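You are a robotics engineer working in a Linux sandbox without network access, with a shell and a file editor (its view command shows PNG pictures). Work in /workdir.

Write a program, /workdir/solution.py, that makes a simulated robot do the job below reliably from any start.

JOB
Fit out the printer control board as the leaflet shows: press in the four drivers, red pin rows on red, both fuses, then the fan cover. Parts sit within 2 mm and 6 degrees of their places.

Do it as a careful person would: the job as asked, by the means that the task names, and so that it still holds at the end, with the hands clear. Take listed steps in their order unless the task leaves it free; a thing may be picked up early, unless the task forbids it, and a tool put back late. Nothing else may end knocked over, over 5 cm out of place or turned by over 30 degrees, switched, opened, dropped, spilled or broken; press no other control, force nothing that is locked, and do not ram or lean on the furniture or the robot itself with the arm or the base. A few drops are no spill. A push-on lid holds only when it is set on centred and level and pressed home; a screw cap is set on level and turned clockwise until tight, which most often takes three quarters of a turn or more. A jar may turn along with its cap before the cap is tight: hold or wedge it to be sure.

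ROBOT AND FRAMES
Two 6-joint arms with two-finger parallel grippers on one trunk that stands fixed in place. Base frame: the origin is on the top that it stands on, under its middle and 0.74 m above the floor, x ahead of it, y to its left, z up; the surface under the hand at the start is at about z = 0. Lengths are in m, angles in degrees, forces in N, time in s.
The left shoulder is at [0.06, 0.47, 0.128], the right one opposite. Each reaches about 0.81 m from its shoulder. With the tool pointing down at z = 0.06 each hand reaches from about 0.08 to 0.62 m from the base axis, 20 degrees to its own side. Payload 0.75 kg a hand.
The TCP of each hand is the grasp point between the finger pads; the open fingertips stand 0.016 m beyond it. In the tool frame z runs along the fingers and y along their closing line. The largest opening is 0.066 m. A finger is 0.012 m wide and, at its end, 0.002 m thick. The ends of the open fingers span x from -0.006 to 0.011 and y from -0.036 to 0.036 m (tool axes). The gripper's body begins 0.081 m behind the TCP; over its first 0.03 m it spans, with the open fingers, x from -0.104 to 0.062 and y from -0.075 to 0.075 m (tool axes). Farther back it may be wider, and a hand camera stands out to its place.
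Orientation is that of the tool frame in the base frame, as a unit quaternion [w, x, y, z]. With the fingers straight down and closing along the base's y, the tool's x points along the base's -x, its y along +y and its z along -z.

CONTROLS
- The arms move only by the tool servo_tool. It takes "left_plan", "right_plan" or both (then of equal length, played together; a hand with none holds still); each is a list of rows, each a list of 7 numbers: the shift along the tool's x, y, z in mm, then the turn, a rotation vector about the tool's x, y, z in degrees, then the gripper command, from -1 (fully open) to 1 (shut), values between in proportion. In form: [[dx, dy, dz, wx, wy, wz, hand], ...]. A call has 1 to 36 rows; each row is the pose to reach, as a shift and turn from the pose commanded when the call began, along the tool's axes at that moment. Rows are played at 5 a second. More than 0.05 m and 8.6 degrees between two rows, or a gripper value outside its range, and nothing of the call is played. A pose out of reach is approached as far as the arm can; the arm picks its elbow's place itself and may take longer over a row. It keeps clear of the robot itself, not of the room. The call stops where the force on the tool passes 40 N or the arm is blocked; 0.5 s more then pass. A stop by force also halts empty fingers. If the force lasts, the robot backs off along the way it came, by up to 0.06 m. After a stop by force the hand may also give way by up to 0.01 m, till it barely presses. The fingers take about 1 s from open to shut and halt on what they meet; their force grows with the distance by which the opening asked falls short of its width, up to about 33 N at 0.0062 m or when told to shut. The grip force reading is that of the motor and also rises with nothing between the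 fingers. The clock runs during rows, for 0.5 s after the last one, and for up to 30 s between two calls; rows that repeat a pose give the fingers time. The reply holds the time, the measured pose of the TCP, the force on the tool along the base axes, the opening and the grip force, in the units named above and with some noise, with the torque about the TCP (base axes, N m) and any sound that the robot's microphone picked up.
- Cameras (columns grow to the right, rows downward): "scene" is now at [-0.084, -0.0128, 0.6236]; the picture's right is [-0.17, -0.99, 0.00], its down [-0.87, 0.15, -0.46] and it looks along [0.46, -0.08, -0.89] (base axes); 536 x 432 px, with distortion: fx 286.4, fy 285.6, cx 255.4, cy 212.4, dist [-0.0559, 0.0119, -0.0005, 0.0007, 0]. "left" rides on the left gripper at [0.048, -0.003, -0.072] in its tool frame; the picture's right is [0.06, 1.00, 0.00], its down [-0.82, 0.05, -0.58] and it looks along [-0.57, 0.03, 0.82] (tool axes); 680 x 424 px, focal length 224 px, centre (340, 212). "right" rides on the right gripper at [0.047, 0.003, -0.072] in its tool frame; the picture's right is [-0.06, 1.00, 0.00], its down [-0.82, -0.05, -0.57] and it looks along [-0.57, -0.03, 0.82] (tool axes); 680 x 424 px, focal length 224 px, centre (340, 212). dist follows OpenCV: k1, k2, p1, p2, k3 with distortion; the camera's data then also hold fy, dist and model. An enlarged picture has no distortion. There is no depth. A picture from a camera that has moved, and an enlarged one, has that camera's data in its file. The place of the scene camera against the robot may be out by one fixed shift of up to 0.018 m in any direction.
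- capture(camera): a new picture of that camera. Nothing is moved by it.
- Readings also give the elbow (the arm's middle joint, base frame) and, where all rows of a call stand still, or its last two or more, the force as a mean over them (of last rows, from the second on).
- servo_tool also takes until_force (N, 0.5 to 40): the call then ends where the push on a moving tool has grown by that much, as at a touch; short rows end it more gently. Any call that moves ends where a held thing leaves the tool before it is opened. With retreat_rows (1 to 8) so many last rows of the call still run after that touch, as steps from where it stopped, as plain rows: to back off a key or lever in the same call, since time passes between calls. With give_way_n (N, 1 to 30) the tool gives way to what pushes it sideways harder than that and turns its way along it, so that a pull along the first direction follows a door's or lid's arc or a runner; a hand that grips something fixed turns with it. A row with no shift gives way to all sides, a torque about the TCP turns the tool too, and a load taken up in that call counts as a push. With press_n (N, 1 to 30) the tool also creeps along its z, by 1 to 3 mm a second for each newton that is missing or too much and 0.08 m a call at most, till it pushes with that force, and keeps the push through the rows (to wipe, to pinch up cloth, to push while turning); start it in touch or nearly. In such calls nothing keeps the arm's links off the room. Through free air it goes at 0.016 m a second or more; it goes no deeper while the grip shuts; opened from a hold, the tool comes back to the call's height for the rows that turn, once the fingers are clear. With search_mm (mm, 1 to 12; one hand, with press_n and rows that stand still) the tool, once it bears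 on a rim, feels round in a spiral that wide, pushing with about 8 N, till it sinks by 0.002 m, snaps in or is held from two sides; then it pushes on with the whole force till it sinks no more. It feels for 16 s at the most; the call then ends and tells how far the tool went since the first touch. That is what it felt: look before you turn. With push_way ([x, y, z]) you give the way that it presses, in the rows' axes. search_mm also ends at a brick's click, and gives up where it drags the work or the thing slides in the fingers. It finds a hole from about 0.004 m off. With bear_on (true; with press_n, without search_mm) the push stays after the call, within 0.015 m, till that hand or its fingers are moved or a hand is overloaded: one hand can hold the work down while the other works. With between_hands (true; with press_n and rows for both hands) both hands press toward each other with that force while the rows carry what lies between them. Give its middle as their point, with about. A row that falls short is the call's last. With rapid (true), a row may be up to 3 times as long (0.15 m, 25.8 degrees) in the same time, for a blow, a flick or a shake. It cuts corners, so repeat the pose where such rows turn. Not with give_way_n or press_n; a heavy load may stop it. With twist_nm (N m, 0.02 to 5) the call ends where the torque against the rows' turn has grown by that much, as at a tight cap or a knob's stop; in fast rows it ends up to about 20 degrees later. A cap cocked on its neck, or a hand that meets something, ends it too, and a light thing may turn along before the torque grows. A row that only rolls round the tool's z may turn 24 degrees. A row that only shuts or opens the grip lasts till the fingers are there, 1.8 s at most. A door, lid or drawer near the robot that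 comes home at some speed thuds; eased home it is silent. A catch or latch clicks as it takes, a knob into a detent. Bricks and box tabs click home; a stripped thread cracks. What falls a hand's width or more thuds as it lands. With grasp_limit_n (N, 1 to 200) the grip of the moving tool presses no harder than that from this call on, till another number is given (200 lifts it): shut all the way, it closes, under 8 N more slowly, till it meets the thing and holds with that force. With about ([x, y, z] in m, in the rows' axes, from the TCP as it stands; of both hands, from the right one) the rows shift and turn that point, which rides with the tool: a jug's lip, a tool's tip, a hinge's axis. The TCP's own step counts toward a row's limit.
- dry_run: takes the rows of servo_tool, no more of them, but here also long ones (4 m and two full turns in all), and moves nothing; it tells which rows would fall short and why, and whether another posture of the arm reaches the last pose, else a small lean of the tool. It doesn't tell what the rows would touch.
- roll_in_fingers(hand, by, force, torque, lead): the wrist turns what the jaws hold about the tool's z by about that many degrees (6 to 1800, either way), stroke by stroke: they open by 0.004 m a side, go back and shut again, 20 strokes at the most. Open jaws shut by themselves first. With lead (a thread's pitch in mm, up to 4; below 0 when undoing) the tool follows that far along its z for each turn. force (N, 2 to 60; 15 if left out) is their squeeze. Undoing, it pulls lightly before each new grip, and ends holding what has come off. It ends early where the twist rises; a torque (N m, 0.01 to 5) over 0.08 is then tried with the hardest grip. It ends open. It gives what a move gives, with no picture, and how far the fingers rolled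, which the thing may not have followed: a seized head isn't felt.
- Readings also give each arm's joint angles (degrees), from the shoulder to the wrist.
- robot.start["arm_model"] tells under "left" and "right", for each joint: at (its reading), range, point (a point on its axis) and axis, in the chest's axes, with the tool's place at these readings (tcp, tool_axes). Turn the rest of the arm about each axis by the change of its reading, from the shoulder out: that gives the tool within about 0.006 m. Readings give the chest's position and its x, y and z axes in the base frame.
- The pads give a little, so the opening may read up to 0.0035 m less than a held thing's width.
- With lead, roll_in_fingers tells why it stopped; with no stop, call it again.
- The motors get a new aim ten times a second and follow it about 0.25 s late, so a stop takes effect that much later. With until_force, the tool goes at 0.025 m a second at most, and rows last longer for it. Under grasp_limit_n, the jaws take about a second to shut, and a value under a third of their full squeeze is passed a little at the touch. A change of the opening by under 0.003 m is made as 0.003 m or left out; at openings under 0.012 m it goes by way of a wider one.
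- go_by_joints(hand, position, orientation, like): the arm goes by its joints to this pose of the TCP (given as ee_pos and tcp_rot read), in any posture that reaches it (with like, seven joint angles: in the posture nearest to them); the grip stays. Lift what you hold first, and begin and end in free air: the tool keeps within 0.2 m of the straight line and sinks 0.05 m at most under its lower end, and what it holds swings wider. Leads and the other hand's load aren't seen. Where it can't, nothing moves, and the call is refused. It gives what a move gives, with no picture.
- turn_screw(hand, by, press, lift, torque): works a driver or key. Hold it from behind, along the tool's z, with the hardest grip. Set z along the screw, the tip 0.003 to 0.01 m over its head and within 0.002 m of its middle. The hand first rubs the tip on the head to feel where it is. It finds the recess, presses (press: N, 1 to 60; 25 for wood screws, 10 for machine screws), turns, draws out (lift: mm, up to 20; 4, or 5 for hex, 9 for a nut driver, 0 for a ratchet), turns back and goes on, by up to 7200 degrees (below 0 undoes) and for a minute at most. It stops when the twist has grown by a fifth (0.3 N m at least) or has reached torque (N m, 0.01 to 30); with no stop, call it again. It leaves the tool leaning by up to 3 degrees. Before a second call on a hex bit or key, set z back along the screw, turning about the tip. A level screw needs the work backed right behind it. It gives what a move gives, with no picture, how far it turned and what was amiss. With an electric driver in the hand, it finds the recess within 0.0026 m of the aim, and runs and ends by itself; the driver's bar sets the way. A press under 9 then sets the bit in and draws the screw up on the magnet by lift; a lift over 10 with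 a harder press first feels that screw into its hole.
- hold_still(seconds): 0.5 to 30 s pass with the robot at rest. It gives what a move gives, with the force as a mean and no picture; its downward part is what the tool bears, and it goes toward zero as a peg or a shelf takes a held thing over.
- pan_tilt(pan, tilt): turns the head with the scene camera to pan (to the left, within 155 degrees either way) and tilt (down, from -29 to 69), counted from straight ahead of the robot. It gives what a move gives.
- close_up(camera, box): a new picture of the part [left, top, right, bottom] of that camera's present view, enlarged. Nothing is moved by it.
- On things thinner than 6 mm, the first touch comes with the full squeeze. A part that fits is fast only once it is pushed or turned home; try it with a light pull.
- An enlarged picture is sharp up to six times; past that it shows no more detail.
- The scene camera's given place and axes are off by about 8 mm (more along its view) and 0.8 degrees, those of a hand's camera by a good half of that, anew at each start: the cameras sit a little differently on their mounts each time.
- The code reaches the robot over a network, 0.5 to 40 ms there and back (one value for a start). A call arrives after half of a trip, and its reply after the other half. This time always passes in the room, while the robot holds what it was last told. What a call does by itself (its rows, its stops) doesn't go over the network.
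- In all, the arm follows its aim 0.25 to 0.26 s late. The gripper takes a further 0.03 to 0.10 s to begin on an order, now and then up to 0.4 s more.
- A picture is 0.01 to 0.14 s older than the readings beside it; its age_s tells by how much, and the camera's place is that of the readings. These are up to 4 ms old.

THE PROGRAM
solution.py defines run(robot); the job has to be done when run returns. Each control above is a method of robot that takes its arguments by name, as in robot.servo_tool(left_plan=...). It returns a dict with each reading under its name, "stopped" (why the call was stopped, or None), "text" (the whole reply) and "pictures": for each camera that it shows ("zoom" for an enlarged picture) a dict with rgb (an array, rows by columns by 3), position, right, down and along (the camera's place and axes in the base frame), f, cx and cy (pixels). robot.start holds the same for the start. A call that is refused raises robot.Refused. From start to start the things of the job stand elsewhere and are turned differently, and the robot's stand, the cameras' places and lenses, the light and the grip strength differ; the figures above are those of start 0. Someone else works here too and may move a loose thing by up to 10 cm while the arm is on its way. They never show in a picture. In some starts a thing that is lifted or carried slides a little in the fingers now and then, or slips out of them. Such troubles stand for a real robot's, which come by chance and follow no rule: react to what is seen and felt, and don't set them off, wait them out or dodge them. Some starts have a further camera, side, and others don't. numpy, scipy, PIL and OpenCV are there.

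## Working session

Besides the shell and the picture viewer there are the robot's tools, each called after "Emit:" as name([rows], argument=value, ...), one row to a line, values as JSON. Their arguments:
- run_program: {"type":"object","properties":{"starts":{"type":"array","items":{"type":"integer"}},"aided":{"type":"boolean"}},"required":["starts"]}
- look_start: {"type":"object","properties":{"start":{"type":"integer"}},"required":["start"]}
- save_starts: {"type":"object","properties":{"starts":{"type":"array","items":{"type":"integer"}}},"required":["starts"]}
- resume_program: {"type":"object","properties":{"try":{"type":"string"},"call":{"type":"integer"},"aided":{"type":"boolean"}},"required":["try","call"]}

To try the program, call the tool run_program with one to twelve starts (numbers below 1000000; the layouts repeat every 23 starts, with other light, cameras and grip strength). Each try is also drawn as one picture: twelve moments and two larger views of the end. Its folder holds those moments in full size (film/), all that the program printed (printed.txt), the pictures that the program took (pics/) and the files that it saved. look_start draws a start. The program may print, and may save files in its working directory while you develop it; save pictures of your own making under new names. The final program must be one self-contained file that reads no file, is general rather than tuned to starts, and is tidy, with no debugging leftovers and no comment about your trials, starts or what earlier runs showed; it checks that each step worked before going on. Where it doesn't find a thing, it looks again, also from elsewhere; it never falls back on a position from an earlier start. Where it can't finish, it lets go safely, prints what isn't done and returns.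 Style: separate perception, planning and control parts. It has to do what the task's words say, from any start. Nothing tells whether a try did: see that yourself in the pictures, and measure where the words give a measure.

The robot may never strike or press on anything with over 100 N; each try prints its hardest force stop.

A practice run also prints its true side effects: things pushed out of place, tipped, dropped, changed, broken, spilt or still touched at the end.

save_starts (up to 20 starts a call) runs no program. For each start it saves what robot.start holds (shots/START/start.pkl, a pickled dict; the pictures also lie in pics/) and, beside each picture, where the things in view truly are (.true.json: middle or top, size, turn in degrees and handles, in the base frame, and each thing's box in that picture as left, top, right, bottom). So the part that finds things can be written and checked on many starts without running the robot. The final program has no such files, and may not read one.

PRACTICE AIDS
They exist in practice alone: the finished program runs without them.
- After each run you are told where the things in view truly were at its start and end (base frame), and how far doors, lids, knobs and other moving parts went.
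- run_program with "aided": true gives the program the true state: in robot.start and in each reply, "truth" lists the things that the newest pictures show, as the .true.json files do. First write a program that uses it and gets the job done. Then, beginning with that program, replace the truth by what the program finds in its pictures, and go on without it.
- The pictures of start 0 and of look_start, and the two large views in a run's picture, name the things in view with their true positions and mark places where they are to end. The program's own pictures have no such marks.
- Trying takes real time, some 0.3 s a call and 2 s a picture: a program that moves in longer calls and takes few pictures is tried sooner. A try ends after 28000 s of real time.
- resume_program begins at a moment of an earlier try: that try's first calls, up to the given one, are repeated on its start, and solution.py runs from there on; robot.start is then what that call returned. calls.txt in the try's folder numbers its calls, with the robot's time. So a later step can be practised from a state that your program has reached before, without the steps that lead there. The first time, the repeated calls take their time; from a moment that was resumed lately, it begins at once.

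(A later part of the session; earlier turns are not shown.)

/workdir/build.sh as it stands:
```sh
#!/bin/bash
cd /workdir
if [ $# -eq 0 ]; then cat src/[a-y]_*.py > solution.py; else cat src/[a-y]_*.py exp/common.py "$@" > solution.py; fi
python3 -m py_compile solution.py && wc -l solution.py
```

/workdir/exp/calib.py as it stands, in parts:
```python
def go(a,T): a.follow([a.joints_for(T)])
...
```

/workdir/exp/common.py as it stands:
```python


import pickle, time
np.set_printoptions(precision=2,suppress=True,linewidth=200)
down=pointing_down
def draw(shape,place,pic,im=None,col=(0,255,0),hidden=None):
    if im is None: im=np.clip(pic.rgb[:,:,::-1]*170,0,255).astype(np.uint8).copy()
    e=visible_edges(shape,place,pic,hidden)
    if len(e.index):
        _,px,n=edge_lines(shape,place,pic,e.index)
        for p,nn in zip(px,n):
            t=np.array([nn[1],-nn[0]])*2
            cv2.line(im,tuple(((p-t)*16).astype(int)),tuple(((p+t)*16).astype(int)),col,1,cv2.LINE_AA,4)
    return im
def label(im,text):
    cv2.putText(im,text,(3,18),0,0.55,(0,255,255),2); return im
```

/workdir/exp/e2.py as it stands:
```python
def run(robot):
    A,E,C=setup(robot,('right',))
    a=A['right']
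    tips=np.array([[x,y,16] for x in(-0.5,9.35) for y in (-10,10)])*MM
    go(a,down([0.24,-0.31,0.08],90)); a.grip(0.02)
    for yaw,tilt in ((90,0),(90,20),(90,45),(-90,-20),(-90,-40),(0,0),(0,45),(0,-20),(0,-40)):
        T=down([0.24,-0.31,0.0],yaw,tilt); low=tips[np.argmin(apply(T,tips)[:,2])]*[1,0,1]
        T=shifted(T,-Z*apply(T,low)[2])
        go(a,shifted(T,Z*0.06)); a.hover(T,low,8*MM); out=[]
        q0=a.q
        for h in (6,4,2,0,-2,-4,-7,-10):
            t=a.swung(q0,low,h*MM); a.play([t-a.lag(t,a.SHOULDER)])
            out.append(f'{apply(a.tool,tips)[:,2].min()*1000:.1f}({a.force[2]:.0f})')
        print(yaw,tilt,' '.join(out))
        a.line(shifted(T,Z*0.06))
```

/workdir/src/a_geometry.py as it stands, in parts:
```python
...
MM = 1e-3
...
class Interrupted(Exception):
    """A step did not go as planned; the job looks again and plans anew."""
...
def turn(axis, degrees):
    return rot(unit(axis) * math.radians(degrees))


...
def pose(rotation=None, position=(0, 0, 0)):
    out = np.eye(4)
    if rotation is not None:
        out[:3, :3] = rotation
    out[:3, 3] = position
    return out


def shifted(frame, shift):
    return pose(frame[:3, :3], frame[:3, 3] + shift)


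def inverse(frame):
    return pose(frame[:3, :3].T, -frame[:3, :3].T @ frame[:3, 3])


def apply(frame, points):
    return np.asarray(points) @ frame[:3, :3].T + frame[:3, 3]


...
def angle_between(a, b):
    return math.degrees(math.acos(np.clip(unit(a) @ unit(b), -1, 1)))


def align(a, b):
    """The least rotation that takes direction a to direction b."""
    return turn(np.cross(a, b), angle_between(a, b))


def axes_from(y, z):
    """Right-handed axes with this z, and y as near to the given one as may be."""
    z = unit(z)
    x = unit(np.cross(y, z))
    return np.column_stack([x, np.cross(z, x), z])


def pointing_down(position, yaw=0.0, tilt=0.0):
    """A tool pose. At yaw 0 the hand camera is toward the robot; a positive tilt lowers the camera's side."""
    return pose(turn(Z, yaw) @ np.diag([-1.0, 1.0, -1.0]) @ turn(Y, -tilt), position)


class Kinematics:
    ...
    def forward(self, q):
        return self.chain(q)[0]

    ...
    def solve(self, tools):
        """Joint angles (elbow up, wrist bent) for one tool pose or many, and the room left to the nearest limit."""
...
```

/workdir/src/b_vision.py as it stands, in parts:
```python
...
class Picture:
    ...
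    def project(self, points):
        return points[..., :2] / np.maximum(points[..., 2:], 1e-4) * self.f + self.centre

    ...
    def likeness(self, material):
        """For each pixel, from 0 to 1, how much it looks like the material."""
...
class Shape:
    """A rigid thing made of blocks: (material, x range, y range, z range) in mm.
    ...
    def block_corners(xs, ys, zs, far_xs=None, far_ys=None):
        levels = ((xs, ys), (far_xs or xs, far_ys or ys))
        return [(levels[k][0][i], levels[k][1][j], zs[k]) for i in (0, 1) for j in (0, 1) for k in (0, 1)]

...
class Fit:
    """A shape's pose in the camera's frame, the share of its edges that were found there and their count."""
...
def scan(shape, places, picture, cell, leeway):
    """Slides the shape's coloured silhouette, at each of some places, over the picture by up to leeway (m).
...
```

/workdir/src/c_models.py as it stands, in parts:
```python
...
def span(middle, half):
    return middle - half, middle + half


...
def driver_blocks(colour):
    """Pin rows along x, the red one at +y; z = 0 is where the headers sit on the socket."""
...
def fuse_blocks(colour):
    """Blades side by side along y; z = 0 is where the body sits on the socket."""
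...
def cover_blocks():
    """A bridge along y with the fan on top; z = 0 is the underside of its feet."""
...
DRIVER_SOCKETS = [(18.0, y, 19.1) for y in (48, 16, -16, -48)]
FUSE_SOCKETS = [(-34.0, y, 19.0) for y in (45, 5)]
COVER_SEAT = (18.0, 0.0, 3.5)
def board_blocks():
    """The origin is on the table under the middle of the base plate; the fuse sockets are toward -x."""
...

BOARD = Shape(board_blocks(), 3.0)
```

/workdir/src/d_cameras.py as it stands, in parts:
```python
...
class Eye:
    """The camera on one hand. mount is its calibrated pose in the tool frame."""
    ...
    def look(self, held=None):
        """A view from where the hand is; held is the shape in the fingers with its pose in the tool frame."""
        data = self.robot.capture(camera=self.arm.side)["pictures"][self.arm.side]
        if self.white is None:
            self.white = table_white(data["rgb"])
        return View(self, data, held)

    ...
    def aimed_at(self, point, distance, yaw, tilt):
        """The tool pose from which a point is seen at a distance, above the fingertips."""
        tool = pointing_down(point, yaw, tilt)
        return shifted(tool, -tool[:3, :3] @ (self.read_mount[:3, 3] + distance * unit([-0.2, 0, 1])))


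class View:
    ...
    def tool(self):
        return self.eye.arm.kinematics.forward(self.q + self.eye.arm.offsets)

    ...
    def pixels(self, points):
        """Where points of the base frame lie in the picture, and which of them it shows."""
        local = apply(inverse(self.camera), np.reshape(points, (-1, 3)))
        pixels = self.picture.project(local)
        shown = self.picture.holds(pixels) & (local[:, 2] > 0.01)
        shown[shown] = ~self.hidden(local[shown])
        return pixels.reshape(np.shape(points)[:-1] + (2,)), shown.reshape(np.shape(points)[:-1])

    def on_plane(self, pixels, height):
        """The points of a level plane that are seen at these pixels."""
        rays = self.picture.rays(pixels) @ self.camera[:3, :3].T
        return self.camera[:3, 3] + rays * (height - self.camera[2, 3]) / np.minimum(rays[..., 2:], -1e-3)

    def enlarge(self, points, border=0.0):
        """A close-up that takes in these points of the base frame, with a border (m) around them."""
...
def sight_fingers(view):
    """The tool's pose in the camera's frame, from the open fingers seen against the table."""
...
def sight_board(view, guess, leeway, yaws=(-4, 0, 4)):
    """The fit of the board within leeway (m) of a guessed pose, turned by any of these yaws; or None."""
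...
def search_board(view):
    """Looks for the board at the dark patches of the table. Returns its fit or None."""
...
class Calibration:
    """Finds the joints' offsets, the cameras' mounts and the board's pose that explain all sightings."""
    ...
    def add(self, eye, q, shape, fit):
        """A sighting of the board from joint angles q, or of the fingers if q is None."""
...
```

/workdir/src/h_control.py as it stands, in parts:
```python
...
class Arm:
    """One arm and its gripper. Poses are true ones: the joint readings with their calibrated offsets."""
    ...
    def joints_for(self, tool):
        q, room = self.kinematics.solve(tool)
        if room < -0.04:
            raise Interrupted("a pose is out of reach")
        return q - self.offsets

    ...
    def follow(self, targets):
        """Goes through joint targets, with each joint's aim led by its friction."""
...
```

Emit:
run_program(starts=[0])

```text
start 0: the program crashed; ended at 64 s after 52 calls; force stops 1, the hardest at 40 N; side effects: none; picture: runs/021_start0/film.png
truly, at the start (base frame, m): white motor driver middle [0.406, -0.221, 0.008], turned -156.0 degrees; white motor driver middle [0.138, -0.162, 0.008], turned -119.0 degrees; purple motor driver middle [0.329, -0.172, 0.008], turned 161.0 degrees; green motor driver middle [0.407, -0.117, 0.008], turned -51.0 degrees; red blade fuse middle [0.395, -0.186, 0.002], turned -135.0 degrees; blue blade fuse middle [0.292, 0.098, 0.002], turned -90.0 degrees; fan cover middle [0.246, 0.178, 0.024], turned 178.0 degrees; control board leaflet middle [0.598, -0.006, 0.133], turned -86.0 degrees; yellow air duct middle [0.364, 0.231, 0.011], turned -90.0 degrees; green air duct middle [0.42, 0.241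, 0.011], turned -90.0 degrees; fuse holder middle [0.235, -0.198, 0.006], turned -90.0 degrees; fan shroud middle [0.39, 0.31, 0.023], turned -90.0 degrees; carriage front plate middle [0.27, 0.325, 0.014], turned -90.0 degrees; hot end middle [0.403, 0.375, 0.011], turned -90.0 degrees
truly, at the end (base frame, m): white motor driver middle [0.406, -0.221, 0.008], turned -156.0 degrees; white motor driver middle [0.138, -0.162, 0.008], turned -119.0 degrees; purple motor driver middle [0.329, -0.172, 0.008], turned 161.0 degrees; green motor driver middle [0.407, -0.117, 0.008], turned -51.0 degrees; red blade fuse middle [0.395, -0.186, 0.002], turned -135.0 degrees; blue blade fuse middle [0.292, 0.098, 0.002], turned -90.0 degrees; fan cover middle [0.246, 0.178, 0.024], turned 178.0 degrees; fuse holder middle [0.235, -0.198, 0.006], turned -90.0 degrees; carriage front plate middle [0.27, 0.325, 0.014], turned -90.0 degrees; wheel spacer middle [0.217, 0.449, 0.005], turned 90.0 degrees; wheel spacer middle [0.217, 0.493, 0.005], turned 90.0 degrees; fan shroud middle [0.39, 0.31, 0.023], turned -90.0 degrees; carriage back plate middle [0.31, 0.515, 0.027], turned -90.0 degrees; hot end middle [0.403, 0.375, 0.011], turned -90.0 degrees; wheel spacer middle [0.217, 0.537, 0.005], turned 90.0 degrees; hot end clamp middle [0.425, 0.44, 0.013], turned -90.0 degrees
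right white [171.   162.65 150.  ] (0.77, 594)
 fingers 0.82 283 [-4.1   1.03  5.77] [-0.07 -0.51  0.38]
   90 0 0.74 570 [-1.67 -1.15 -1.16] 1.87
   90 35 0.75 601 [ 0.14 -1.75 -1.41] 0.17
   135 -25 0.84 636 [0.49 0.02 0.19] 0.17
   180 -35 0.78 683 [-0.01  0.17  0.3 ] 0.31
   45 10 0.66 535 [-0.53 -0.03 -0.18] 0.39
   0 25 0.72 651 [-0.54 -0.05 -0.11] 0.77
   -45 -30 0.74 595 [-0.14  0.72  0.25] 0.85
   -90 -40 0.71 619 [0.16 0.52 0.4 ] 0.73
 off [ 0.    0.12 -0.38  2.01  0.92  1.12] mount [-4.41  1.45  5.75] board [304.26 -25.66] 0.07 rms 1.02 cpu 4.7
90 0 5.3(3) 3.2(3) 1.2(3) 0.3(10) 0.2(16) 0.2(19) 0.2(27) 0.0(36)
Traceback (most recent call last):
  File "solution.py", line 921, in run
    a.line(shifted(T,Z*0.06))
    ~~~~~~^^^^^^^^^^^^^^^^^^^
  File "solution.py", line 795, in line
    self.follow([self.joints_for(blend(start, goal, (i + 1) / count)) for i in range(count)])
    ~~~~~~~~~~~^^^^^^^^^^^^^^^^^^^^^^^^^^^^^^^^^^^^^^^^^^^^^^^^^^^^^^^^^^^^^^^^^^^^^^^^^^^^^^
  File "solution.py", line 788, in follow
    self.play(aims + aims[-1:])
    ~~~~~~~~~^^^^^^^^^^^^^^^^^^
  File "solution.py", line 765, in play
    raise Interrupted(f"the {self.side} arm stopped: {stopped}")
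<run_path>.Interrupted: the right arm stopped: stopped in row 1 (right hand): the force on the tool passed its limit at 40 N (the readings are from after the stop); the commanded pose is now the measured one
```

```bash
cd /workdir && sed -i 's/(6,4,2,0,-2,-4,-7,-10)/(7,5,3,2,1,0,-1,-2,-3,2)/; s/^    A,E,C=setup(robot,(.right.,))/    import io,contextlib\n    with contextlib.redirect_stdout(io.StringIO()): A,E,C=setup(robot,("right",))/' exp/e2.py && ./build.sh exp/calib.py exp/e2.py
```

```text
922 solution.py
```

Emit:
run_program(starts=[0])

```text
start 0: the program ran to its end; ended at 184 s after 156 calls; force stops 0; side effects: none; picture: runs/022_start0/film.png
truly, at the start (base frame, m): white motor driver middle [0.406, -0.221, 0.008], turned -156.0 degrees; white motor driver middle [0.138, -0.162, 0.008], turned -119.0 degrees; purple motor driver middle [0.329, -0.172, 0.008], turned 161.0 degrees; green motor driver middle [0.407, -0.117, 0.008], turned -51.0 degrees; red blade fuse middle [0.395, -0.186, 0.002], turned -135.0 degrees; blue blade fuse middle [0.292, 0.098, 0.002], turned -90.0 degrees; fan cover middle [0.246, 0.178, 0.024], turned 178.0 degrees; control board leaflet middle [0.598, -0.006, 0.133], turned -86.0 degrees; yellow air duct middle [0.364, 0.231, 0.011], turned -90.0 degrees; green air duct middle [0.42, 0.241, 0.011], turned -90.0 degrees; fuse holder middle [0.235, -0.198, 0.006], turned -90.0 degrees; fan shroud middle [0.39, 0.31, 0.023], turned -90.0 degrees; carriage front plate middle [0.27, 0.325, 0.014], turned -90.0 degrees; hot end middle [0.403, 0.375, 0.011], turned -90.0 degrees
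truly, at the end (base frame, m): white motor driver middle [0.406, -0.221, 0.008], turned -156.0 degrees; white motor driver middle [0.138, -0.162, 0.008], turned -119.0 degrees; purple motor driver middle [0.329, -0.172, 0.008], turned 161.0 degrees; green motor driver middle [0.407, -0.117, 0.008], turned -51.0 degrees; red blade fuse middle [0.395, -0.186, 0.002], turned -135.0 degrees; blue blade fuse middle [0.292, 0.098, 0.002], turned -90.0 degrees; fan cover middle [0.246, 0.178, 0.024], turned 178.0 degrees; fuse holder middle [0.235, -0.198, 0.006], turned -90.0 degrees; carriage front plate middle [0.27, 0.325, 0.014], turned -90.0 degrees; wheel spacer middle [0.217, 0.449, 0.005], turned 90.0 degrees; wheel spacer middle [0.217, 0.493, 0.005], turned 90.0 degrees; fan shroud middle [0.39, 0.31, 0.023], turned -90.0 degrees; carriage back plate middle [0.31, 0.515, 0.027], turned -90.0 degrees; hot end middle [0.403, 0.375, 0.011], turned -90.0 degrees; wheel spacer middle [0.217, 0.537, 0.005], turned 90.0 degrees; hot end clamp middle [0.425, 0.44, 0.013], turned -90.0 degrees
90 0 6.2(3) 4.0(3) 2.0(4) 0.8(2) 0.4(5) 0.4(11) 0.3(15) 0.3(16) 0.3(18) 0.3(9)
90 20 4.5(1) 3.7(2) 2.0(2) 1.1(2) 0.5(2) 0.3(12) 0.3(14) 0.3(16) 0.2(22) 0.3(9)
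90 45 5.5(2) 4.5(2) 1.7(2) 1.4(2) 0.8(2) 0.4(6) 0.3(14) 0.3(18) 0.3(16) 0.3(5)
-90 -20 5.0(3) 4.4(2) 1.3(0) 1.1(5) 1.1(8) 1.1(14) 1.0(16) 1.0(20) 0.9(20) 1.0(7)
-90 -40 5.1(2) 4.0(3) 1.8(4) 1.7(11) 1.7(14) 1.7(12) 1.6(16) 1.6(20) 1.6(25) 1.7(8)
0 0 5.4(2) 4.3(2) 3.6(4) 1.5(1) 0.7(2) 0.1(8) 0.1(12) 0.2(10) 0.0(15) 0.1(2)
0 45 5.3(2) 3.7(2) 1.8(4) 1.2(1) 0.4(3) 0.3(7) 0.3(10) 0.3(16) 0.2(22) 0.3(4)
0 -20 4.8(2) 3.8(2) 1.7(2) 0.9(5) 0.9(9) 0.9(13) 0.9(17) 0.9(15) 0.8(17) 0.9(4)
0 -40 5.1(2) 3.7(1) 2.2(3) 1.6(5) 1.6(6) 1.5(10) 1.5(13) 1.5(16) 1.4(18) 1.5(11)
```

```bash
cd /workdir && python3 - <<'E'
s=open('src/c_models.py').read()
s=s.replace('''BOARD = Shape(board_blocks(), 3.0)
''','''BOARD = Shape(board_blocks(), 3.0)


@dataclass(frozen=True)
class Grip:
    """Two opposite faces to pinch (mm): normal axis (0 or 1), distance, extent, and how low the fingers may go."""
    axis: int
    width: float
    across: tuple
    heights: tuple
    lowest: float = -99.0


@dataclass(eq=False)
class Model:
    """A sort of part. rests are the ways it lies on a table, the first `steady` of them fit to set it down in."""
    name: str
    colour: str
    shape: Shape
    rests: list
    steady: int
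    grips: list
    symmetric: bool     # the same when turned half round
    lead_in: float      # how far above its seat it first meets the board

    @property
    def large(self):
        return self.shape.radius > 40 * MM

    def resting(self, rest, yaw, spot):
        """Its pose when it lies with its middle over a spot of a level surface."""
        rotation = turn(Z, yaw) @ rest
        return pose(rotation, [*(spot - rotation @ self.shape.middle)[:2],
                               spot[2] - (self.shape.corners @ rotation[2]).min()])


def driver(colour):
    rests = [np.eye(3), turn(X, -105), turn(X, 105), turn(Y, 105), turn(Y, -105), turn(X, 180)]
    grips = [Grip(0, 14.0, span(0, 4.8), (5.0, 16.0), 5.8), Grip(1, 9.6, span(0, 7.0), (6.0, 16.0), 6.8)]
    return Model(colour + " driver", colour, Shape(driver_blocks(colour), 0.7), rests, 3, grips, False, 6 * MM)


def fuse(colour):
    rests = [turn(Y, 87), turn(Y, -87), turn(X, 87), turn(X, 180)]
    grips = [Grip(1, 18.0, span(0, 2.0), (0.0, 10.0)), Grip(0, 4.0, span(0, 8.0), (0.0, 10.0))]
    return Model(colour + " fuse", colour, Shape(fuse_blocks(colour), 0.7), rests, 2, grips, True, 6.5 * MM)


WHITE_DRIVER, PURPLE_DRIVER, GREEN_DRIVER = driver("white"), driver("purple"), driver("green")
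RED_FUSE, BLUE_FUSE = fuse("red"), fuse("blue")
COVER = Model("fan cover", "red", Shape(cover_blocks(), 2.5), [np.eye(3), turn(Y, 90), turn(Y, -90), turn(Y, 180)], 3,
              [Grip(1, 40.0, span(0, 14.0), (48.0, 58.0), 49.0), Grip(0, 48.0, span(0, 8.0), (44.0, 48.0))],
              True, 12.5 * MM)

# The leaflet's steps: what goes where on the board
STEPS = [(label, model, pose(None, np.array(seat) * MM)) for label, model, seat in zip(
    ("driver X", "driver Y", "driver Z", "driver E", "10 A fuse", "15 A fuse", "fan cover"),
    (WHITE_DRIVER, WHITE_DRIVER, PURPLE_DRIVER, GREEN_DRIVER, RED_FUSE, BLUE_FUSE, COVER),
    DRIVER_SOCKETS + FUSE_SOCKETS + [COVER_SEAT])]
''')
open('src/c_models.py','w').write(s)
E
cat > src/e_scene.py <<'E'


# ======================================================================================
# Perception: the parts and what else stands on the table
# ======================================================================================

@dataclass(eq=False)
class Thing:
    model: Model
    place: np.ndarray

    @property
    def middle(self):
        return apply(self.place, self.model.shape.middle)

    @property
    def corners(self):
        return apply(self.place, self.model.shape.corners)


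def fill_outline(canvas, pixels, value):
    cv2.fillConvexPoly(canvas, cv2.convexHull(np.round(np.clip(pixels, -9000, 9000) * 8).astype(np.int32)), value, shift=3)


def silhouettes(view, blocks, border):
    """The pixels that blocks (corners in the base frame) cover, with a border."""
    mask = np.zeros(view.picture.rgb.shape[:2], np.uint8)
    for corners in apply(inverse(view.camera), np.reshape(blocks, (-1, 8, 3))):
        if corners[:, 2].min() > 0.01:
            fill_outline(mask, view.picture.project(corners), 1)
    return cv2.dilate(mask, np.ones((2 * border + 1,) * 2)) > 0


def coloured_spots(view, explained):
    """Coloured patches that the explained blocks do not account for: (spot on the table, area in mm^2, red share)."""
    red = view.picture.likeness("red")
    mask = (red + sum(view.picture.likeness(name) for name in ("blue", "green", "purple")) > 0.5)
    mask &= ~silhouettes(view, explained, 3)
    labels, count = ndimage.label(cv2.dilate(mask.astype(np.uint8), np.ones((7, 7))))
    spots = []
    for index, window in enumerate(ndimage.find_objects(labels), 1):
        own = (labels[window] == index) & mask[window]
        spot = view.on_plane((np.argwhere(own).mean(0) + [window[0].start, window[1].start])[::-1], 7 * MM)
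        area = own.sum() * (apply(inverse(view.camera), spot)[2] / view.picture.f / MM) ** 2
        if area > 14 and -0.05 < spot[0] < 0.58 and abs(spot[1]) < 0.56:
            spots.append((spot * [1, 1, 0], area, float(red[window][own].mean())))
    return spots


def settled(model, place, camera):
    """The pose made exact by the knowledge that the part lies on the table, if it seems to."""
    rest = max(model.rests, key=lambda rest: rest[2] @ place[2, :3])
    middle = apply(place, model.shape.middle)
    rotation = align(place[:3, :3] @ rest[2], Z) @ place[:3, :3]
    height = -((model.shape.corners - model.shape.middle) @ rotation[2]).min()
    ray = middle - camera[:3, 3]
    shift = ray * (height - middle[2]) / ray[2]
    if angle_between(rest[2], place[2, :3]) > (3 if model.large else 7) or abs(shift[2]) > 0.8 * MM + 0.008 * -ray[2]:
        return place
    shift *= min(1.0, 0.015 * np.linalg.norm(ray) / (np.linalg.norm(shift) + 1e-9))
    return pose(rotation, [*(middle + shift)[:2], height] - rotation @ model.shape.middle)


def match_part(view, picture, model, places, leeway):
    """Fits a part near the best of some poses. Returns the area (mm^2) that matches its colours, and the fit."""
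    cell, reaches = (2 * MM, (8, 6, 4, 3, 2, 1.5, 1, 0.6)) if model.large else (0.8 * MM, (2.5, 2, 1.5, 1, 1, 0.6, 0.4))
    camera = view.camera
    ranked = scan(model.shape, [inverse(camera) @ place for place in places], picture, cell, leeway)
    matches = [(0.0, Fit(None))]
    for score, place in ranked[:4]:
        if score > 0.7 * ranked[0][0] > 0:
            fit = view.fit(model.shape, camera @ place, [picture], reaches)
            again = scan(model.shape, [fit.place], picture, cell / 2, cell / 4)
            if again and fit.quality > 0.55 and fit.count > 60:
                matches.append((again[0][0], fit))
    return max(matches, key=lambda match: match[0] * match[1].quality)


def identify(view, spot, models, any_pose=False):
    """The part, of one of these models, that lies near a spot; or None."""
    large = models[0].large
    picture = view.enlarge(spot + Z * models[0].shape.radius / 3, 140 * MM if large else 24 * MM)
    pixel = (np.linalg.norm(view.camera[:3, 3] - spot) / picture.f / MM) ** 2
    found = []
    for model in models:
        if picture.likeness(model.colour).sum() * pixel < 30:
            continue
        rests = model.rests
        if any_pose:
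            rests = rests + [align(up, Z) for up in itertools.product((-1, 0, 1), repeat=3) if np.abs(up).sum() > 1]
        places = [model.resting(rest, yaw, spot) for rest in rests for yaw in range(0, 360, 10 if large else 15)]
        score, fit = match_part(view, picture, model, places, 70 * MM if large else 14 * MM)
        if score > (1200 if large else 45):
            thing = Thing(model, settled(model, view.camera @ fit.place, view.camera))
            if -12 * MM < thing.corners[:, 2].min() < 50 * MM:
                found.append((score * fit.quality, thing))
    return max(found, key=lambda entry: entry[0])[1] if found else None


def track(view, model, guess, leeway, turns=(-12, 0, 12), axis=Z):
    """The pose of a part that is expected near a guess, or None."""
    middle = apply(guess, model.shape.middle)
    picture = view.enlarge(apply(guess, model.shape.corners), leeway)
    places = [pose(turn(axis, angle), middle) @ shifted(guess, -middle) for angle in turns]
    score, fit = match_part(view, picture, model, places, leeway)
    return view.camera @ fit.place if score > (600 if model.large else 20) else None


class Relief:
    """How high things stand over the table, on a millimetre grid."""

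    ORIGIN = np.array([-0.25, -0.75])
    SIZE = (1000, 1400)
    LEVELS = np.array([0, 3, 6, 9, 12, 16, 20, 26, 33, 41, 50, 60]) * MM

    def __init__(self, heights):
        self.heights = heights
        self.fine = cv2.dilate(heights, cv2.getStructuringElement(cv2.MORPH_ELLIPSE, (5, 5)))
        self.coarse = cv2.dilate(heights, cv2.getStructuringElement(cv2.MORPH_ELLIPSE, (23, 23)))

    @classmethod
    def carve(cls, views, known):
        """Heights of all that is neither table nor known blocks: space is free where a view sees through it."""
        free = np.zeros((len(cls.LEVELS),) + cls.SIZE, bool)
        for view in views:
            picture, world = view.picture, inverse(view.camera)
            through = ((picture.likeness("table") > 0.5) | silhouettes(view, known, 2)).astype(np.uint8)
            through = cv2.morphologyEx(through, cv2.MORPH_OPEN, np.ones((3, 3)))
            lens = np.array([[picture.f, 0, picture.centre[0]], [0, picture.f, picture.centre[1]], [0, 0, 1]])
            for seen, level in zip(free, cls.LEVELS):
                plane = np.column_stack([world[:3, 1] * MM, world[:3, 0] * MM, apply(world, [*cls.ORIGIN, level])])
                depth = plane[2] @ np.array(np.ix_(range(cls.SIZE[0]), range(cls.SIZE[1]))[::-1] + (1,), object)
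                seen |= (depth > 0.03) & (cv2.warpPerspective(through, lens @ plane, cls.SIZE[::-1],
                                                              flags=cv2.WARP_INVERSE_MAP | cv2.INTER_NEAREST) > 0)
        free[-1] = True
        covered = cv2.morphologyEx((~free[0]).astype(np.uint8), cv2.MORPH_OPEN, np.ones((4, 4)))
        slope = 1.4 * MM * cv2.distanceTransform(covered, cv2.DIST_L2, 3)
        heights = cls.LEVELS[free.argmax(0)].astype(np.float32) * covered
        return np.where(heights >= cls.LEVELS[-1], np.maximum(heights, slope), heights)

    @classmethod
    def raised(cls, heights, blocks):
        """A relief of these heights with blocks (corners in the base frame) added."""
        layer = np.zeros_like(heights)
        for corners in sorted(np.reshape(blocks, (-1, 8, 3)), key=lambda corners: corners[:, 2].max()):
            fill_outline(layer, (corners[:, :2] - cls.ORIGIN)[:, ::-1] / MM, float(corners[:, 2].max()))
        return cls(np.maximum(heights, layer))

    def under(self, points, layer):
        cells = np.clip(np.round((points[..., :2] - self.ORIGIN) / MM).astype(int), 0, np.array(self.SIZE) - 1)
        return layer[cells[..., 0], cells[..., 1]]


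class Scene:
    """The board, the parts that are loose or seated, and the heights of everything else."""

    def __init__(self, board, pillars):
        self.board, self.pillars = board, pillars
        self.loose, self.seated = [], []
        self.doubtful = []
        self.clutter = np.zeros(Relief.SIZE, np.float32)

    def blocks(self, without=()):
        things = [thing.corners for thing in self.loose + self.seated if thing not in without]
        return np.vstack([apply(self.board, BOARD.corners)] + things)

    def relief(self, without=()):
        return Relief.raised(self.clutter, np.vstack([self.blocks(without), self.pillars]))

    def missing(self):
        models = [model for _, model, _ in STEPS]
        for thing in self.loose + self.seated:
            models.remove(thing.model)
        return list(dict.fromkeys(models))

    def examine(self, view, spot, large, any_pose=False):
        """Takes in the missing part that lies near a spot, if one does."""
        models = [model for model in self.missing() if model.large == large]
        thing = identify(view, spot, models, any_pose) if models else None
        if thing is None or any(np.linalg.norm(thing.middle - other.middle) < 8 * MM
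                                for other in self.loose + self.seated if other.model.large == large):
            return False
        self.loose.append(thing)
        return True

    def take_in(self, view):
        """Identifies the coloured things that a view shows well; the rest is noted as doubtful."""
        for large in (True, False):
            for spot, area, red in coloured_spots(view, self.blocks()):
                if (area > 900 and red > 0.6) if large else area < 900:
                    around = spot + (70 * MM if large else 12 * MM) * np.array([X, Y, -X, -Y, 0 * Z])
                    near = np.linalg.norm((spot - view.camera[:3, 3])[:2]) < 0.3
                    if not (near and view.pixels(around)[1].all() and self.examine(view, spot, large)):
                        self.doubtful.append((spot, large))
E
cat > src/f_planning.py <<'E'


# ======================================================================================
# Planning: grasps, the moves that bring a part to its seat, and ways through the air
# ======================================================================================

TIP = np.array([3.4, 0.0, 16.0]) * MM                                   # the middle of the fingers' end
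FINGER = np.array([(16, -2.5, 9.4, 2), (8, -6, 11, 4), (-24, -8, 18, 17.5), (-78, -14, 25, 24)])   # z, x range, thickness
BODY = np.array([point for xs, ys, zs in (
    ((-20, 5, 30), range(-75, 76, 15), (-81, -106)),                    # rail
    ((-104, -83, -62, -41), range(-30, 31, 20), (-96, -144)),           # housing
    ((46, 62), (-22, 0, 22), (-70, -98)),                               # camera
    ((-45, 0, 45), (-45, -22, 0, 22, 45), (-130, -165, -200)),          # wrist
) for point in itertools.product(xs, ys, zs)]) * MM
SPARE = 11 * MM                                                         # opening beyond the width to be gripped
RISE = 45 * MM                                                          # from where a part or a seat is approached


def finger_points(opening, levels=(16, 12, 8, 3, -3, -10, -17, -24, -40, -58, -78)):
    points = []
    for z in levels:
        low, high, thick = (np.interp(-z, -FINGER[:, 0], FINGER[:, i]) for i in (1, 2, 3))
        points += [(x, side * (opening / MM / 2 + y), z)
                   for x in (low, (low + high) / 2, high) for y in (0, thick) for side in (-1, 1)]
    return np.array(points) * MM


def transform_all(frames, points):
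    return points @ np.swapaxes(frames[..., :3, :3], -1, -2) + frames[..., None, :3, 3]


def clearances(relief, tools, opening):
    """For tool poses: how high the fingers stay over the things on the table, and the gripper's body over all."""
    fingers, body = transform_all(tools, finger_points(opening)), transform_all(tools, BODY)
    ground = relief.under(fingers, relief.fine)
    return (np.where(ground > 0, fingers[..., 2] - ground, 1.0).min(-1),
            (body[..., 2] - relief.under(body, relief.coarse)).min(-1))


def posture_costs(arm, relief, tools, opening):
    """How awkward these tool poses are for an arm: from 0 for easy to infinite."""
    above = tools.copy()
    above[:, 2, 3] += RISE + 15 * MM
    (q, room), (high_q, high_room) = arm.kinematics.solve(tools), arm.kinematics.solve(above)
    room = np.minimum(room, high_room)
    usable = (room > 0.09) & (np.abs(q - high_q).max(1) < 0.9) & (np.abs(q[:, 3]) < 2.0) & (tools[:, 2, 2] < -0.52)
    fingers, body = clearances(relief, tools[usable], opening)
    costs = np.full(len(tools), np.inf)
    costs[usable] = np.where((body < 3 * MM) | (fingers < -10 * MM), np.inf,
                             np.maximum(1 - body / (15 * MM), 0) ** 2 + np.maximum(-fingers, 0) / (2 * MM)
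                             + np.maximum(1 - room[usable] / 0.35, 0) ** 2 + 0.3 * (1 + tools[usable, 2, 2]))
    return costs


def floor_of(model, place):
    """The level plane under a part, in its own frame: normal and offset."""
    return (*place[2, :3], (model.shape.corners @ place[2, :3]).min() + 0.5 * MM)


SEAT_FLOOR = (0.0, 0.0, 1.0, 0.5 * MM)


class Grasps:
    """The ways to pinch a part by one grip: from all round the closing line, either way up."""

    def __init__(self, grip):
        self.grip, self.opening = grip, min(grip.width * MM + SPARE, 64 * MM)
        closing, across = (X, Y) if grip.axis == 0 else (Y, X)
        self.rotations = np.array([axes_from(side * closing, -turn(closing, angle)[:, 2])
                                   for angle in range(0, 360, 4) for side in (-1, 1)])
        self.face = np.array([a * across + h * Z for a in np.linspace(*grip.across, 11)
                              for h in np.linspace(*grip.heights, 11)]) * MM

    def deepest(self, floors):
        """For each way, the tool's pose in the part's frame that covers most of the face and keeps the fingers
        above the floors; with the area (mm^2) covered."""
        middle, axes = self.face.mean(0), self.rotations
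        sideways = np.linspace(-8, 8, 33)[:, None] * MM
        origins = middle - axes @ TIP + sideways[..., None] * axes[:, :, 0]
        corners = np.einsum("kij,pj->kpi", axes, np.vstack([finger_points(width, (16, 8))
                                                            for width in (self.opening, self.grip.width * MM)]))
        depth = np.full(origins.shape[:2], 7 * MM)
        for *normal, offset in [*floors, (*Z, self.grip.lowest * MM)]:
            slack = origins @ normal + (corners @ normal).min(1) - offset
            depth = np.minimum(depth, slack / np.maximum(-axes[:, :, 2] @ normal, 1e-3))
        origins = origins + depth[..., None] * axes[:, :, 2]
        local = np.einsum("skpi,kij->skpj", self.face - origins[:, :, None], axes) / MM
        behind = 16 - local[..., 2]
        inside = np.minimum(behind, np.minimum(local[..., 0] + 1.5 + 0.15 * behind, 9.4 + 0.2 * behind - local[..., 0]))
        area = np.clip(inside + 0.5, 0, 1).mean(2) * np.ptp(self.grip.across) * np.ptp(self.grip.heights)
        best, ways = (area * (1 - 12 * np.abs(sideways))).argmax(0), np.arange(len(axes))
        tools = np.tile(np.eye(4), (len(axes), 1, 1))
        tools[:, :3, :3], tools[:, :3, 3] = axes, origins[best, ways]
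        return tools, area[best, ways]


@dataclass
class Move:
    """One arm takes a thing by one way of one grip and sets it down at the end pose, which may be its seat."""
    arm: object
    thing: Thing
    grasps: Grasps
    way: int
    end: np.ndarray
    seating: bool
    cost: float

    def grasp(self):
        """The tool's pose in the part's frame, for where the part lies now."""
        model = self.thing.model
        floors = [floor_of(model, self.thing.place), SEAT_FLOOR if self.seating else floor_of(model, self.end)]
        return self.grasps.deepest(floors)[0][self.way]


def free_spots(relief, count):
    """Well spread spots on the table with the most room around them."""
    room = cv2.distanceTransform((relief.heights == 0).astype(np.uint8), cv2.DIST_L2, 3) * MM
    spots = np.array([(x, y, 0) for x in np.arange(0.12, 0.44, 0.01) for y in np.arange(-0.38, 0.26, 0.01)])
    worth = np.minimum(relief.under(spots, room), 0.1)
    chosen = []
    while len(chosen) < count and worth.max() > 28 * MM:
        chosen.append((spots[worth.argmax()], worth.max()))
        worth[np.linalg.norm(spots - chosen[-1][0], axis=1) < 50 * MM] = 0
    return chosen


def stations(model, relief):
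    """Where a part can be set down on the way: for each steady rest, its poses and their costs."""
    spots, groups = free_spots(relief, 16), []
    for rest in model.rests[:model.steady]:
        places = np.array([model.resting(rest, yaw, spot) for spot, _ in spots for yaw in range(0, 360, 20)])
        costs = np.repeat([0.2 - 2 * room for _, room in spots], 18)
        if spots:
            clear = relief.under(transform_all(places, model.shape.edge_points[::8]), relief.coarse).max(1) == 0
            if clear.any():
                groups.append((places[clear], costs[clear]))
    return groups


def plan_move(thing, arms, relief, seat=None, shun=None, failures=()):
    """The first of the cheapest moves that bring a thing to a seat, or None.

    Without a seat the aim is any station; shun then gives the added cost of its poses.
    failures holds (arm, grip, way) of earlier grasps of this thing that went wrong.
    """
    model = thing.model
    groups = [(thing.place[None], np.zeros(1))] + stations(model, relief)
    floors = [floor_of(model, places[0]) for places, _ in groups]
    if seat is not None:
        groups.append((np.array([seat @ pose(turn(Z, yaw)) for yaw in (0, 180)[:1 + model.symmetric]]), np.zeros(1)))
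        floors.append(SEAT_FLOOR)
    options = []
    for rank, grasps in enumerate(map(Grasps, model.grips)):
        pairs = {}
        for a, b in itertools.combinations_with_replacement(range(len(groups)), 2):
            tools, area = grasps.deepest([floors[a], floors[b]])
            pairs[a, b] = pairs[b, a] = np.where(area > 7, 1 + rank + 8 / np.maximum(area, 1), np.inf)
            if a == b:
                pairs[a] = tools
        for arm in arms:
            reach = [posture_costs(arm, relief, (places[:, None] @ pairs[a]).reshape(-1, 4, 4), grasps.opening)
                     .reshape(len(places), -1) + costs[:, None] for a, (places, costs) in enumerate(groups)]
            for failed_arm, grip, way in failures:
                if failed_arm is arm and grip == grasps.grip:
                    reach[0][0, way % 2::2] += 1.5 * np.exp(-((np.arange(way % 2, len(pairs[0]), 2) - way) / 8) ** 2)
            options.append((arm, grasps, pairs, reach))
    ends = range(1, len(groups))
    to_go = {b: shun(groups[b][0]) if seat is None else np.full(len(groups[b][0]), 0 if b == ends[-1] else np.inf)
             for b in ends}
    for _ in range(2 if seat is not None else 0):
        for a in ends[:-1]:
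            for _, _, pairs, reach in options:
                onward = np.min([pairs[a, b] + (reach[b] + to_go[b][:, None]).min(0) for b in ends], axis=0)
                to_go[a] = np.minimum(to_go[a], (reach[a] + onward).min(1))
    moves = []
    for (arm, grasps, pairs, reach), b in itertools.product(options, ends):
        costs = reach[0] + pairs[0, b] + reach[b] + to_go[b][:, None]
        index, way = np.unravel_index(costs.argmin(), costs.shape)
        moves.append(Move(arm, thing, grasps, way, groups[b][0][index], seat is not None and b == ends[-1], costs.min()))
    best = min(moves, key=lambda move: move.cost, default=None)
    return best if best and np.isfinite(best.cost) else None


def plan_way(arm, relief, goal, carried=None):
    """Joint targets that take the hand through free air to a tool pose, as low as is safe; or None.

    carried are points of a held thing in the tool frame.
    """
    points = np.vstack([finger_points(max(arm.opening, 0)), BODY] + ([] if carried is None else [carried]))

    def room(q):
        spots = apply(arm.kinematics.forward(q + arm.offsets), points)
        return (spots[:, 2] - relief.under(spots, relief.coarse)).min()

    def lifted(tool, rise):
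        q, reach = arm.kinematics.solve(shifted(tool, Z * max(rise - tool[2, 3], 0)))
        return q - arm.offsets if reach > 0.02 else None

    first, last = arm.q, arm.joints_for(goal)
    needed = min(20 * MM, room(first) - 2 * MM, room(last) - 2 * MM)
    home = arm.joints_for(pointing_down([0.26, arm.outward * 0.22, 0.22]))
    for detour, height in itertools.product(([], [home]), (0, 0.08, 0.11, 0.14, 0.18, 0.23)):
        corners = [q for q in (first, lifted(arm.tool, height), *detour, lifted(goal, height), last) if q is not None]
        legs = [np.linspace(a, b, int(np.abs(b - a).max() / 0.04) + 2) for a, b in zip(corners, corners[1:])]
        if all(room(q) > needed for leg in legs for q in leg):
            return corners[1:]
    return None
E
cat > src/i_job.py <<'E'


# ======================================================================================
# Control: the job
# ======================================================================================

class Job:
    def __init__(self, robot):
        self.robot = robot
        self.arms = [Arm(robot, side) for side in ("right", "left")]
        self.eyes = {arm: Eye(robot, arm) for arm in self.arms}
        self.calibration = Calibration(list(self.eyes.values()))
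        self.scene = None
        self.working = None

    # ---- getting about -----------------------------------------------------------------

    def park(self, arm):
        self.travel(arm, pointing_down([0.24, arm.outward * 0.42, 0.22]), switch=False)

    def travel(self, arm, goal, carried=None, switch=True):
        """Takes a hand through free air to a pose, once the other arm is out of the way."""
        if switch and self.working is not arm:
            if self.working:
                self.park(self.working)
            self.working = arm
        way = plan_way(arm, self.scene.relief(), goal, carried) if self.scene else [arm.joints_for(goal)]
        if way is None:
            raise Interrupted("no free way")
        arm.follow(way)

    def view_from(self, arm, tool):
        """A view from a tool pose, or None if the arm cannot get there."""
        if arm.kinematics.solve(tool)[1] < 0.06:
            return None
        if self.scene and min(clearances(self.scene.relief(), tool, arm.WIDEST)) < 20 * MM:
            return None
        self.travel(arm, tool)
        return self.eyes[arm].look()

    # ---- finding things ----------------------------------------------------------------

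    def calibrate(self):
        """Finds the board and, from several views of it and of the fingers, each arm's true posture."""
        for arm in self.arms:
            self.park(arm)
        for arm, eye in self.eyes.items():
            side, calibration = arm.outward, self.calibration
            for x, y, yaw in ((0.29, 0.03, 90), (0.29, 0.14, 90), (0.3, 0.08, 0), (0.2, 0.08, 30), (0.38, 0.08, 150)):
                view = self.view_from(arm, pointing_down([x, side * y, 0.2], -side * yaw))
                fit = view and (search_board(view) if calibration.board is None
                                else sight_board(view, calibration.board, 45 * MM))
                if fit:
                    calibration.add(eye, view.q, BOARD, fit)
                    break
            else:
                raise Interrupted("the board was not found")
            sightings = 0
            for x, y, yaw in ((0.16, 0.2, 60), (0.2, 0.28, 60), (0.24, 0.2, 90), (0.2, 0.14, 120), (0.34, 0.2, 45)):
                view = self.view_from(arm, pointing_down([x, side * y, 0.12], -side * yaw, -20))
                shape, fit = sight_fingers(view)
                if fit.quality > 0.5:
                    calibration.add(eye, None, shape, fit)
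                    sightings += 1 if fit.quality > 0.7 else 0.5
                if sightings >= 1.5:
                    break
            for yaw, tilt in ((90, 35), (135, 0), (180, -35), (180, 20), (45, 10), (0, 30), (-45, -30), (-90, -40)):
                view = self.view_from(arm, eye.aimed_at(calibration.board[:3, 3], 0.22, -side * yaw, tilt))
                fit = view and sight_board(view, calibration.board, 25 * MM)
                if fit:
                    calibration.add(eye, view.q, BOARD, fit)
        pillars = [Shape.block_corners(span(x, half), span(y, half), (0, top)) for x, y, half, top in
                   [(0, 0, 0.045, 0.8)] + [(*arm.kinematics.shoulder[:2], 0.07, 0.2) for arm in self.arms]]
        self.scene = Scene(self.calibration.board, np.reshape(pillars, (-1, 3)))

    def survey(self):
        """Looks over the table for the loose parts and for whatever else stands there."""
        scene, views = self.scene, []
        scene.loose, scene.doubtful = [], []
        for arm in sorted(self.arms, key=lambda arm: arm is not self.working):
            rows = (-0.02, 0.12, 0.26) if arm.outward > 0 else (-0.14, -0.27, -0.4)
            outlooks = [(0.29, y, -arm.outward * 90) for y in rows] + [(x, rows[1], 0) for x in (0.4, 0.26, 0.13)]
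            for x, y, yaw in outlooks:
                view = self.view_from(arm, pointing_down([x, y, 0.19], yaw, -10))
                if view:
                    scene.take_in(view)
                    views.append(view)
        scene.clutter = Relief.carve(views, scene.blocks())
E
cat >> exp/common.py <<'E'
def show_relief(scene,name):
    h=scene.relief().heights[200:850,250:1150][::-1,::-1]
    im=cv2.applyColorMap(np.clip(h*4000,0,255).astype(np.uint8),cv2.COLORMAP_TURBO); im[h==0]=0
    for t in scene.loose:
        u=1149-(t.middle[1]+0.75)*1000; v=849-(t.middle[0]+0.25)*1000
        cv2.putText(im,t.model.name[:2]+t.model.name.split()[1][0].upper(),(int(u)+12,int(v)),0,0.5,(255,255,255),1)
    cv2.imwrite(name,im)
def tell(t): return f"{t.model.name[:2]}{t.model.name.split()[1][0].upper()}({t.middle[0]*1000:.0f},{t.middle[1]*1000:.0f},{t.middle[2]*1000:.1f};{math.degrees(math.atan2(t.place[1,0],t.place[0,0])):.0f},{angle_between(t.place[:3,2],Z):.0f})"
def tellm(m):
    if m is None: return 'no plan'
    g=m.grasp(); tl=lambda T: round(math.copysign(angle_between(T[:3,2],-Z),-T[2,0]))
    return f"{m.arm.side} grip{m.grasps.grip.axis} tilt {tl(m.thing.place@g)}->{tl(m.end@g)} to {'SEAT' if m.seating else tell(Thing(m.thing.model,m.end))} cost {m.cost:.2f}"
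E
cat > exp/e3.py <<'E'
def run(robot):
    j=Job(robot); t0=time.process_time(); j.calibrate(); t1=time.process_time()
    j.survey(); t2=time.process_time(); sc=j.scene
    print('cpu',round(t1-t0,1),round(t2-t1,1),'board',j.calibration.values[:2]*1000,'n',len(j.calibration.sightings),'missing',[m.name for m in sc.missing()],'doubt',len(sc.doubtful))
    show_relief(sc,'relief.png')
    pickle.dump(dict(board=sc.board,pillars=sc.pillars,loose=[(t.model.name,t.place) for t in sc.loose],clutter=sc.clutter.astype(np.float16)),open('scene.pkl','wb'))
    print(' '.join(tell(t) for t in sc.loose))
E
./build.sh exp/e3.py
```

```text
1448 solution.py
```

Emit:
run_program(starts=[7])

```text
start 7: the program crashed; ended at 131 s after 116 calls; force stops 0; side effects: none; picture: runs/023_start7/film.png
truly, at the start (base frame, m): white motor driver middle [0.264, -0.29, 0.008], turned -63.0 degrees; white motor driver middle [0.111, -0.001, 0.008], turned -93.0 degrees; purple motor driver middle [0.423, -0.123, 0.008], turned 101.0 degrees; green motor driver middle [0.375, -0.129, 0.008], turned -1.0 degrees; red blade fuse middle [0.424, -0.013, 0.002], turned 60.0 degrees; blue blade fuse middle [0.195, -0.199, 0.007], turned -82.0 degrees; fan cover middle [0.193, 0.203, 0.024], turned -180.0 degrees; control board leaflet middle [0.575, 0.08, 0.133], turned -90.0 degrees; yellow air duct middle [0.364, 0.281, 0.011], turned -90.0 degrees; fuse holder middle [0.216, -0.168, 0.006], turned -103.0 degrees; green air duct middle [0.42, 0.291, 0.011], turned -90.0 degrees; fan shroud middle [0.39, 0.36, 0.023], turned -90.0 degrees; carriage front plate middle [0.27, 0.375, 0.014], turned -90.0 degrees; hot end middle [0.403, 0.425, 0.011], turned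 -90.0 degrees
truly, at the end (base frame, m): white motor driver middle [0.264, -0.29, 0.008], turned -63.0 degrees; white motor driver middle [0.111, -0.001, 0.008], turned -93.0 degrees; purple motor driver middle [0.423, -0.123, 0.008], turned 101.0 degrees; green motor driver middle [0.375, -0.129, 0.008], turned -1.0 degrees; red blade fuse middle [0.424, -0.013, 0.002], turned 60.0 degrees; blue blade fuse middle [0.195, -0.199, 0.007], turned -82.0 degrees; fan cover middle [0.193, 0.203, 0.024], turned -180.0 degrees; carriage front plate middle [0.27, 0.375, 0.014], turned -90.0 degrees; wheel spacer middle [0.217, 0.499, 0.005], turned 90.0 degrees; wheel spacer middle [0.217, 0.543, 0.005], turned 90.0 degrees; fuse holder middle [0.216, -0.168, 0.006], turned -103.0 degrees; fan shroud middle [0.39, 0.36, 0.023], turned -90.0 degrees; carriage back plate middle [0.31, 0.565, 0.027], turned -90.0 degrees; hot end middle [0.403, 0.425, 0.011], turned -90.0 degrees; wheel spacer middle [0.217, 0.587, 0.005], turned 90.0 degrees; yellow air duct middle [0.364, 0.281, 0.011], turned -90.0 degrees
Traceback (most recent call last):
  File "solution.py", line 1444, in run
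    j.survey(); t2=time.process_time(); sc=j.scene
    ~~~~~~~~^^
  File "solution.py", line 1409, in survey
    view = self.view_from(arm, pointing_down([x, y, 0.19], yaw, -10))
  File "solution.py", line 1363, in view_from
    self.travel(arm, tool)
    ~~~~~~~~~~~^^^^^^^^^^^
  File "solution.py", line 1355, in travel
    arm.follow(way)
    ~~~~~~~~~~^^^^^
  File "solution.py", line 1247, in follow
    self.play(aims + aims[-1:])
    ~~~~~~~~~^^^^^^^^^^^^^^^^^^
  File "solution.py", line 1224, in play
    raise Interrupted(f"the {self.side} arm stopped: {stopped}")
<run_path>.Interrupted: the right arm stopped: stopped in row 8 (right hand): the arm was blocked (upper arm on something outside); the commanded pose is now the measured one
```

```bash
cd /workdir && ls runs/023_start7/film; tail -8 runs/023_start7/calls.txt; ls runs/023_start7/pics | tail -4
```

```text
00_0s.png
01_12s.png
02_27s.png
03_32s.png
04_46s.png
05_60s.png
06_71s.png
07_88s.png
08_100s.png
09_106s.png
10_124s.png
11_131s.png
109 123.8 s capture
110 123.9 s close_up
111 126.5 s servo_tool
112 126.6 s capture
113 126.6 s close_up
114 129.2 s servo_tool
115 130.5 s servo_tool
116 131.3 s go_by_joints
130_right.json
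130_right.png
131_zoom.json
131_zoom.png
```

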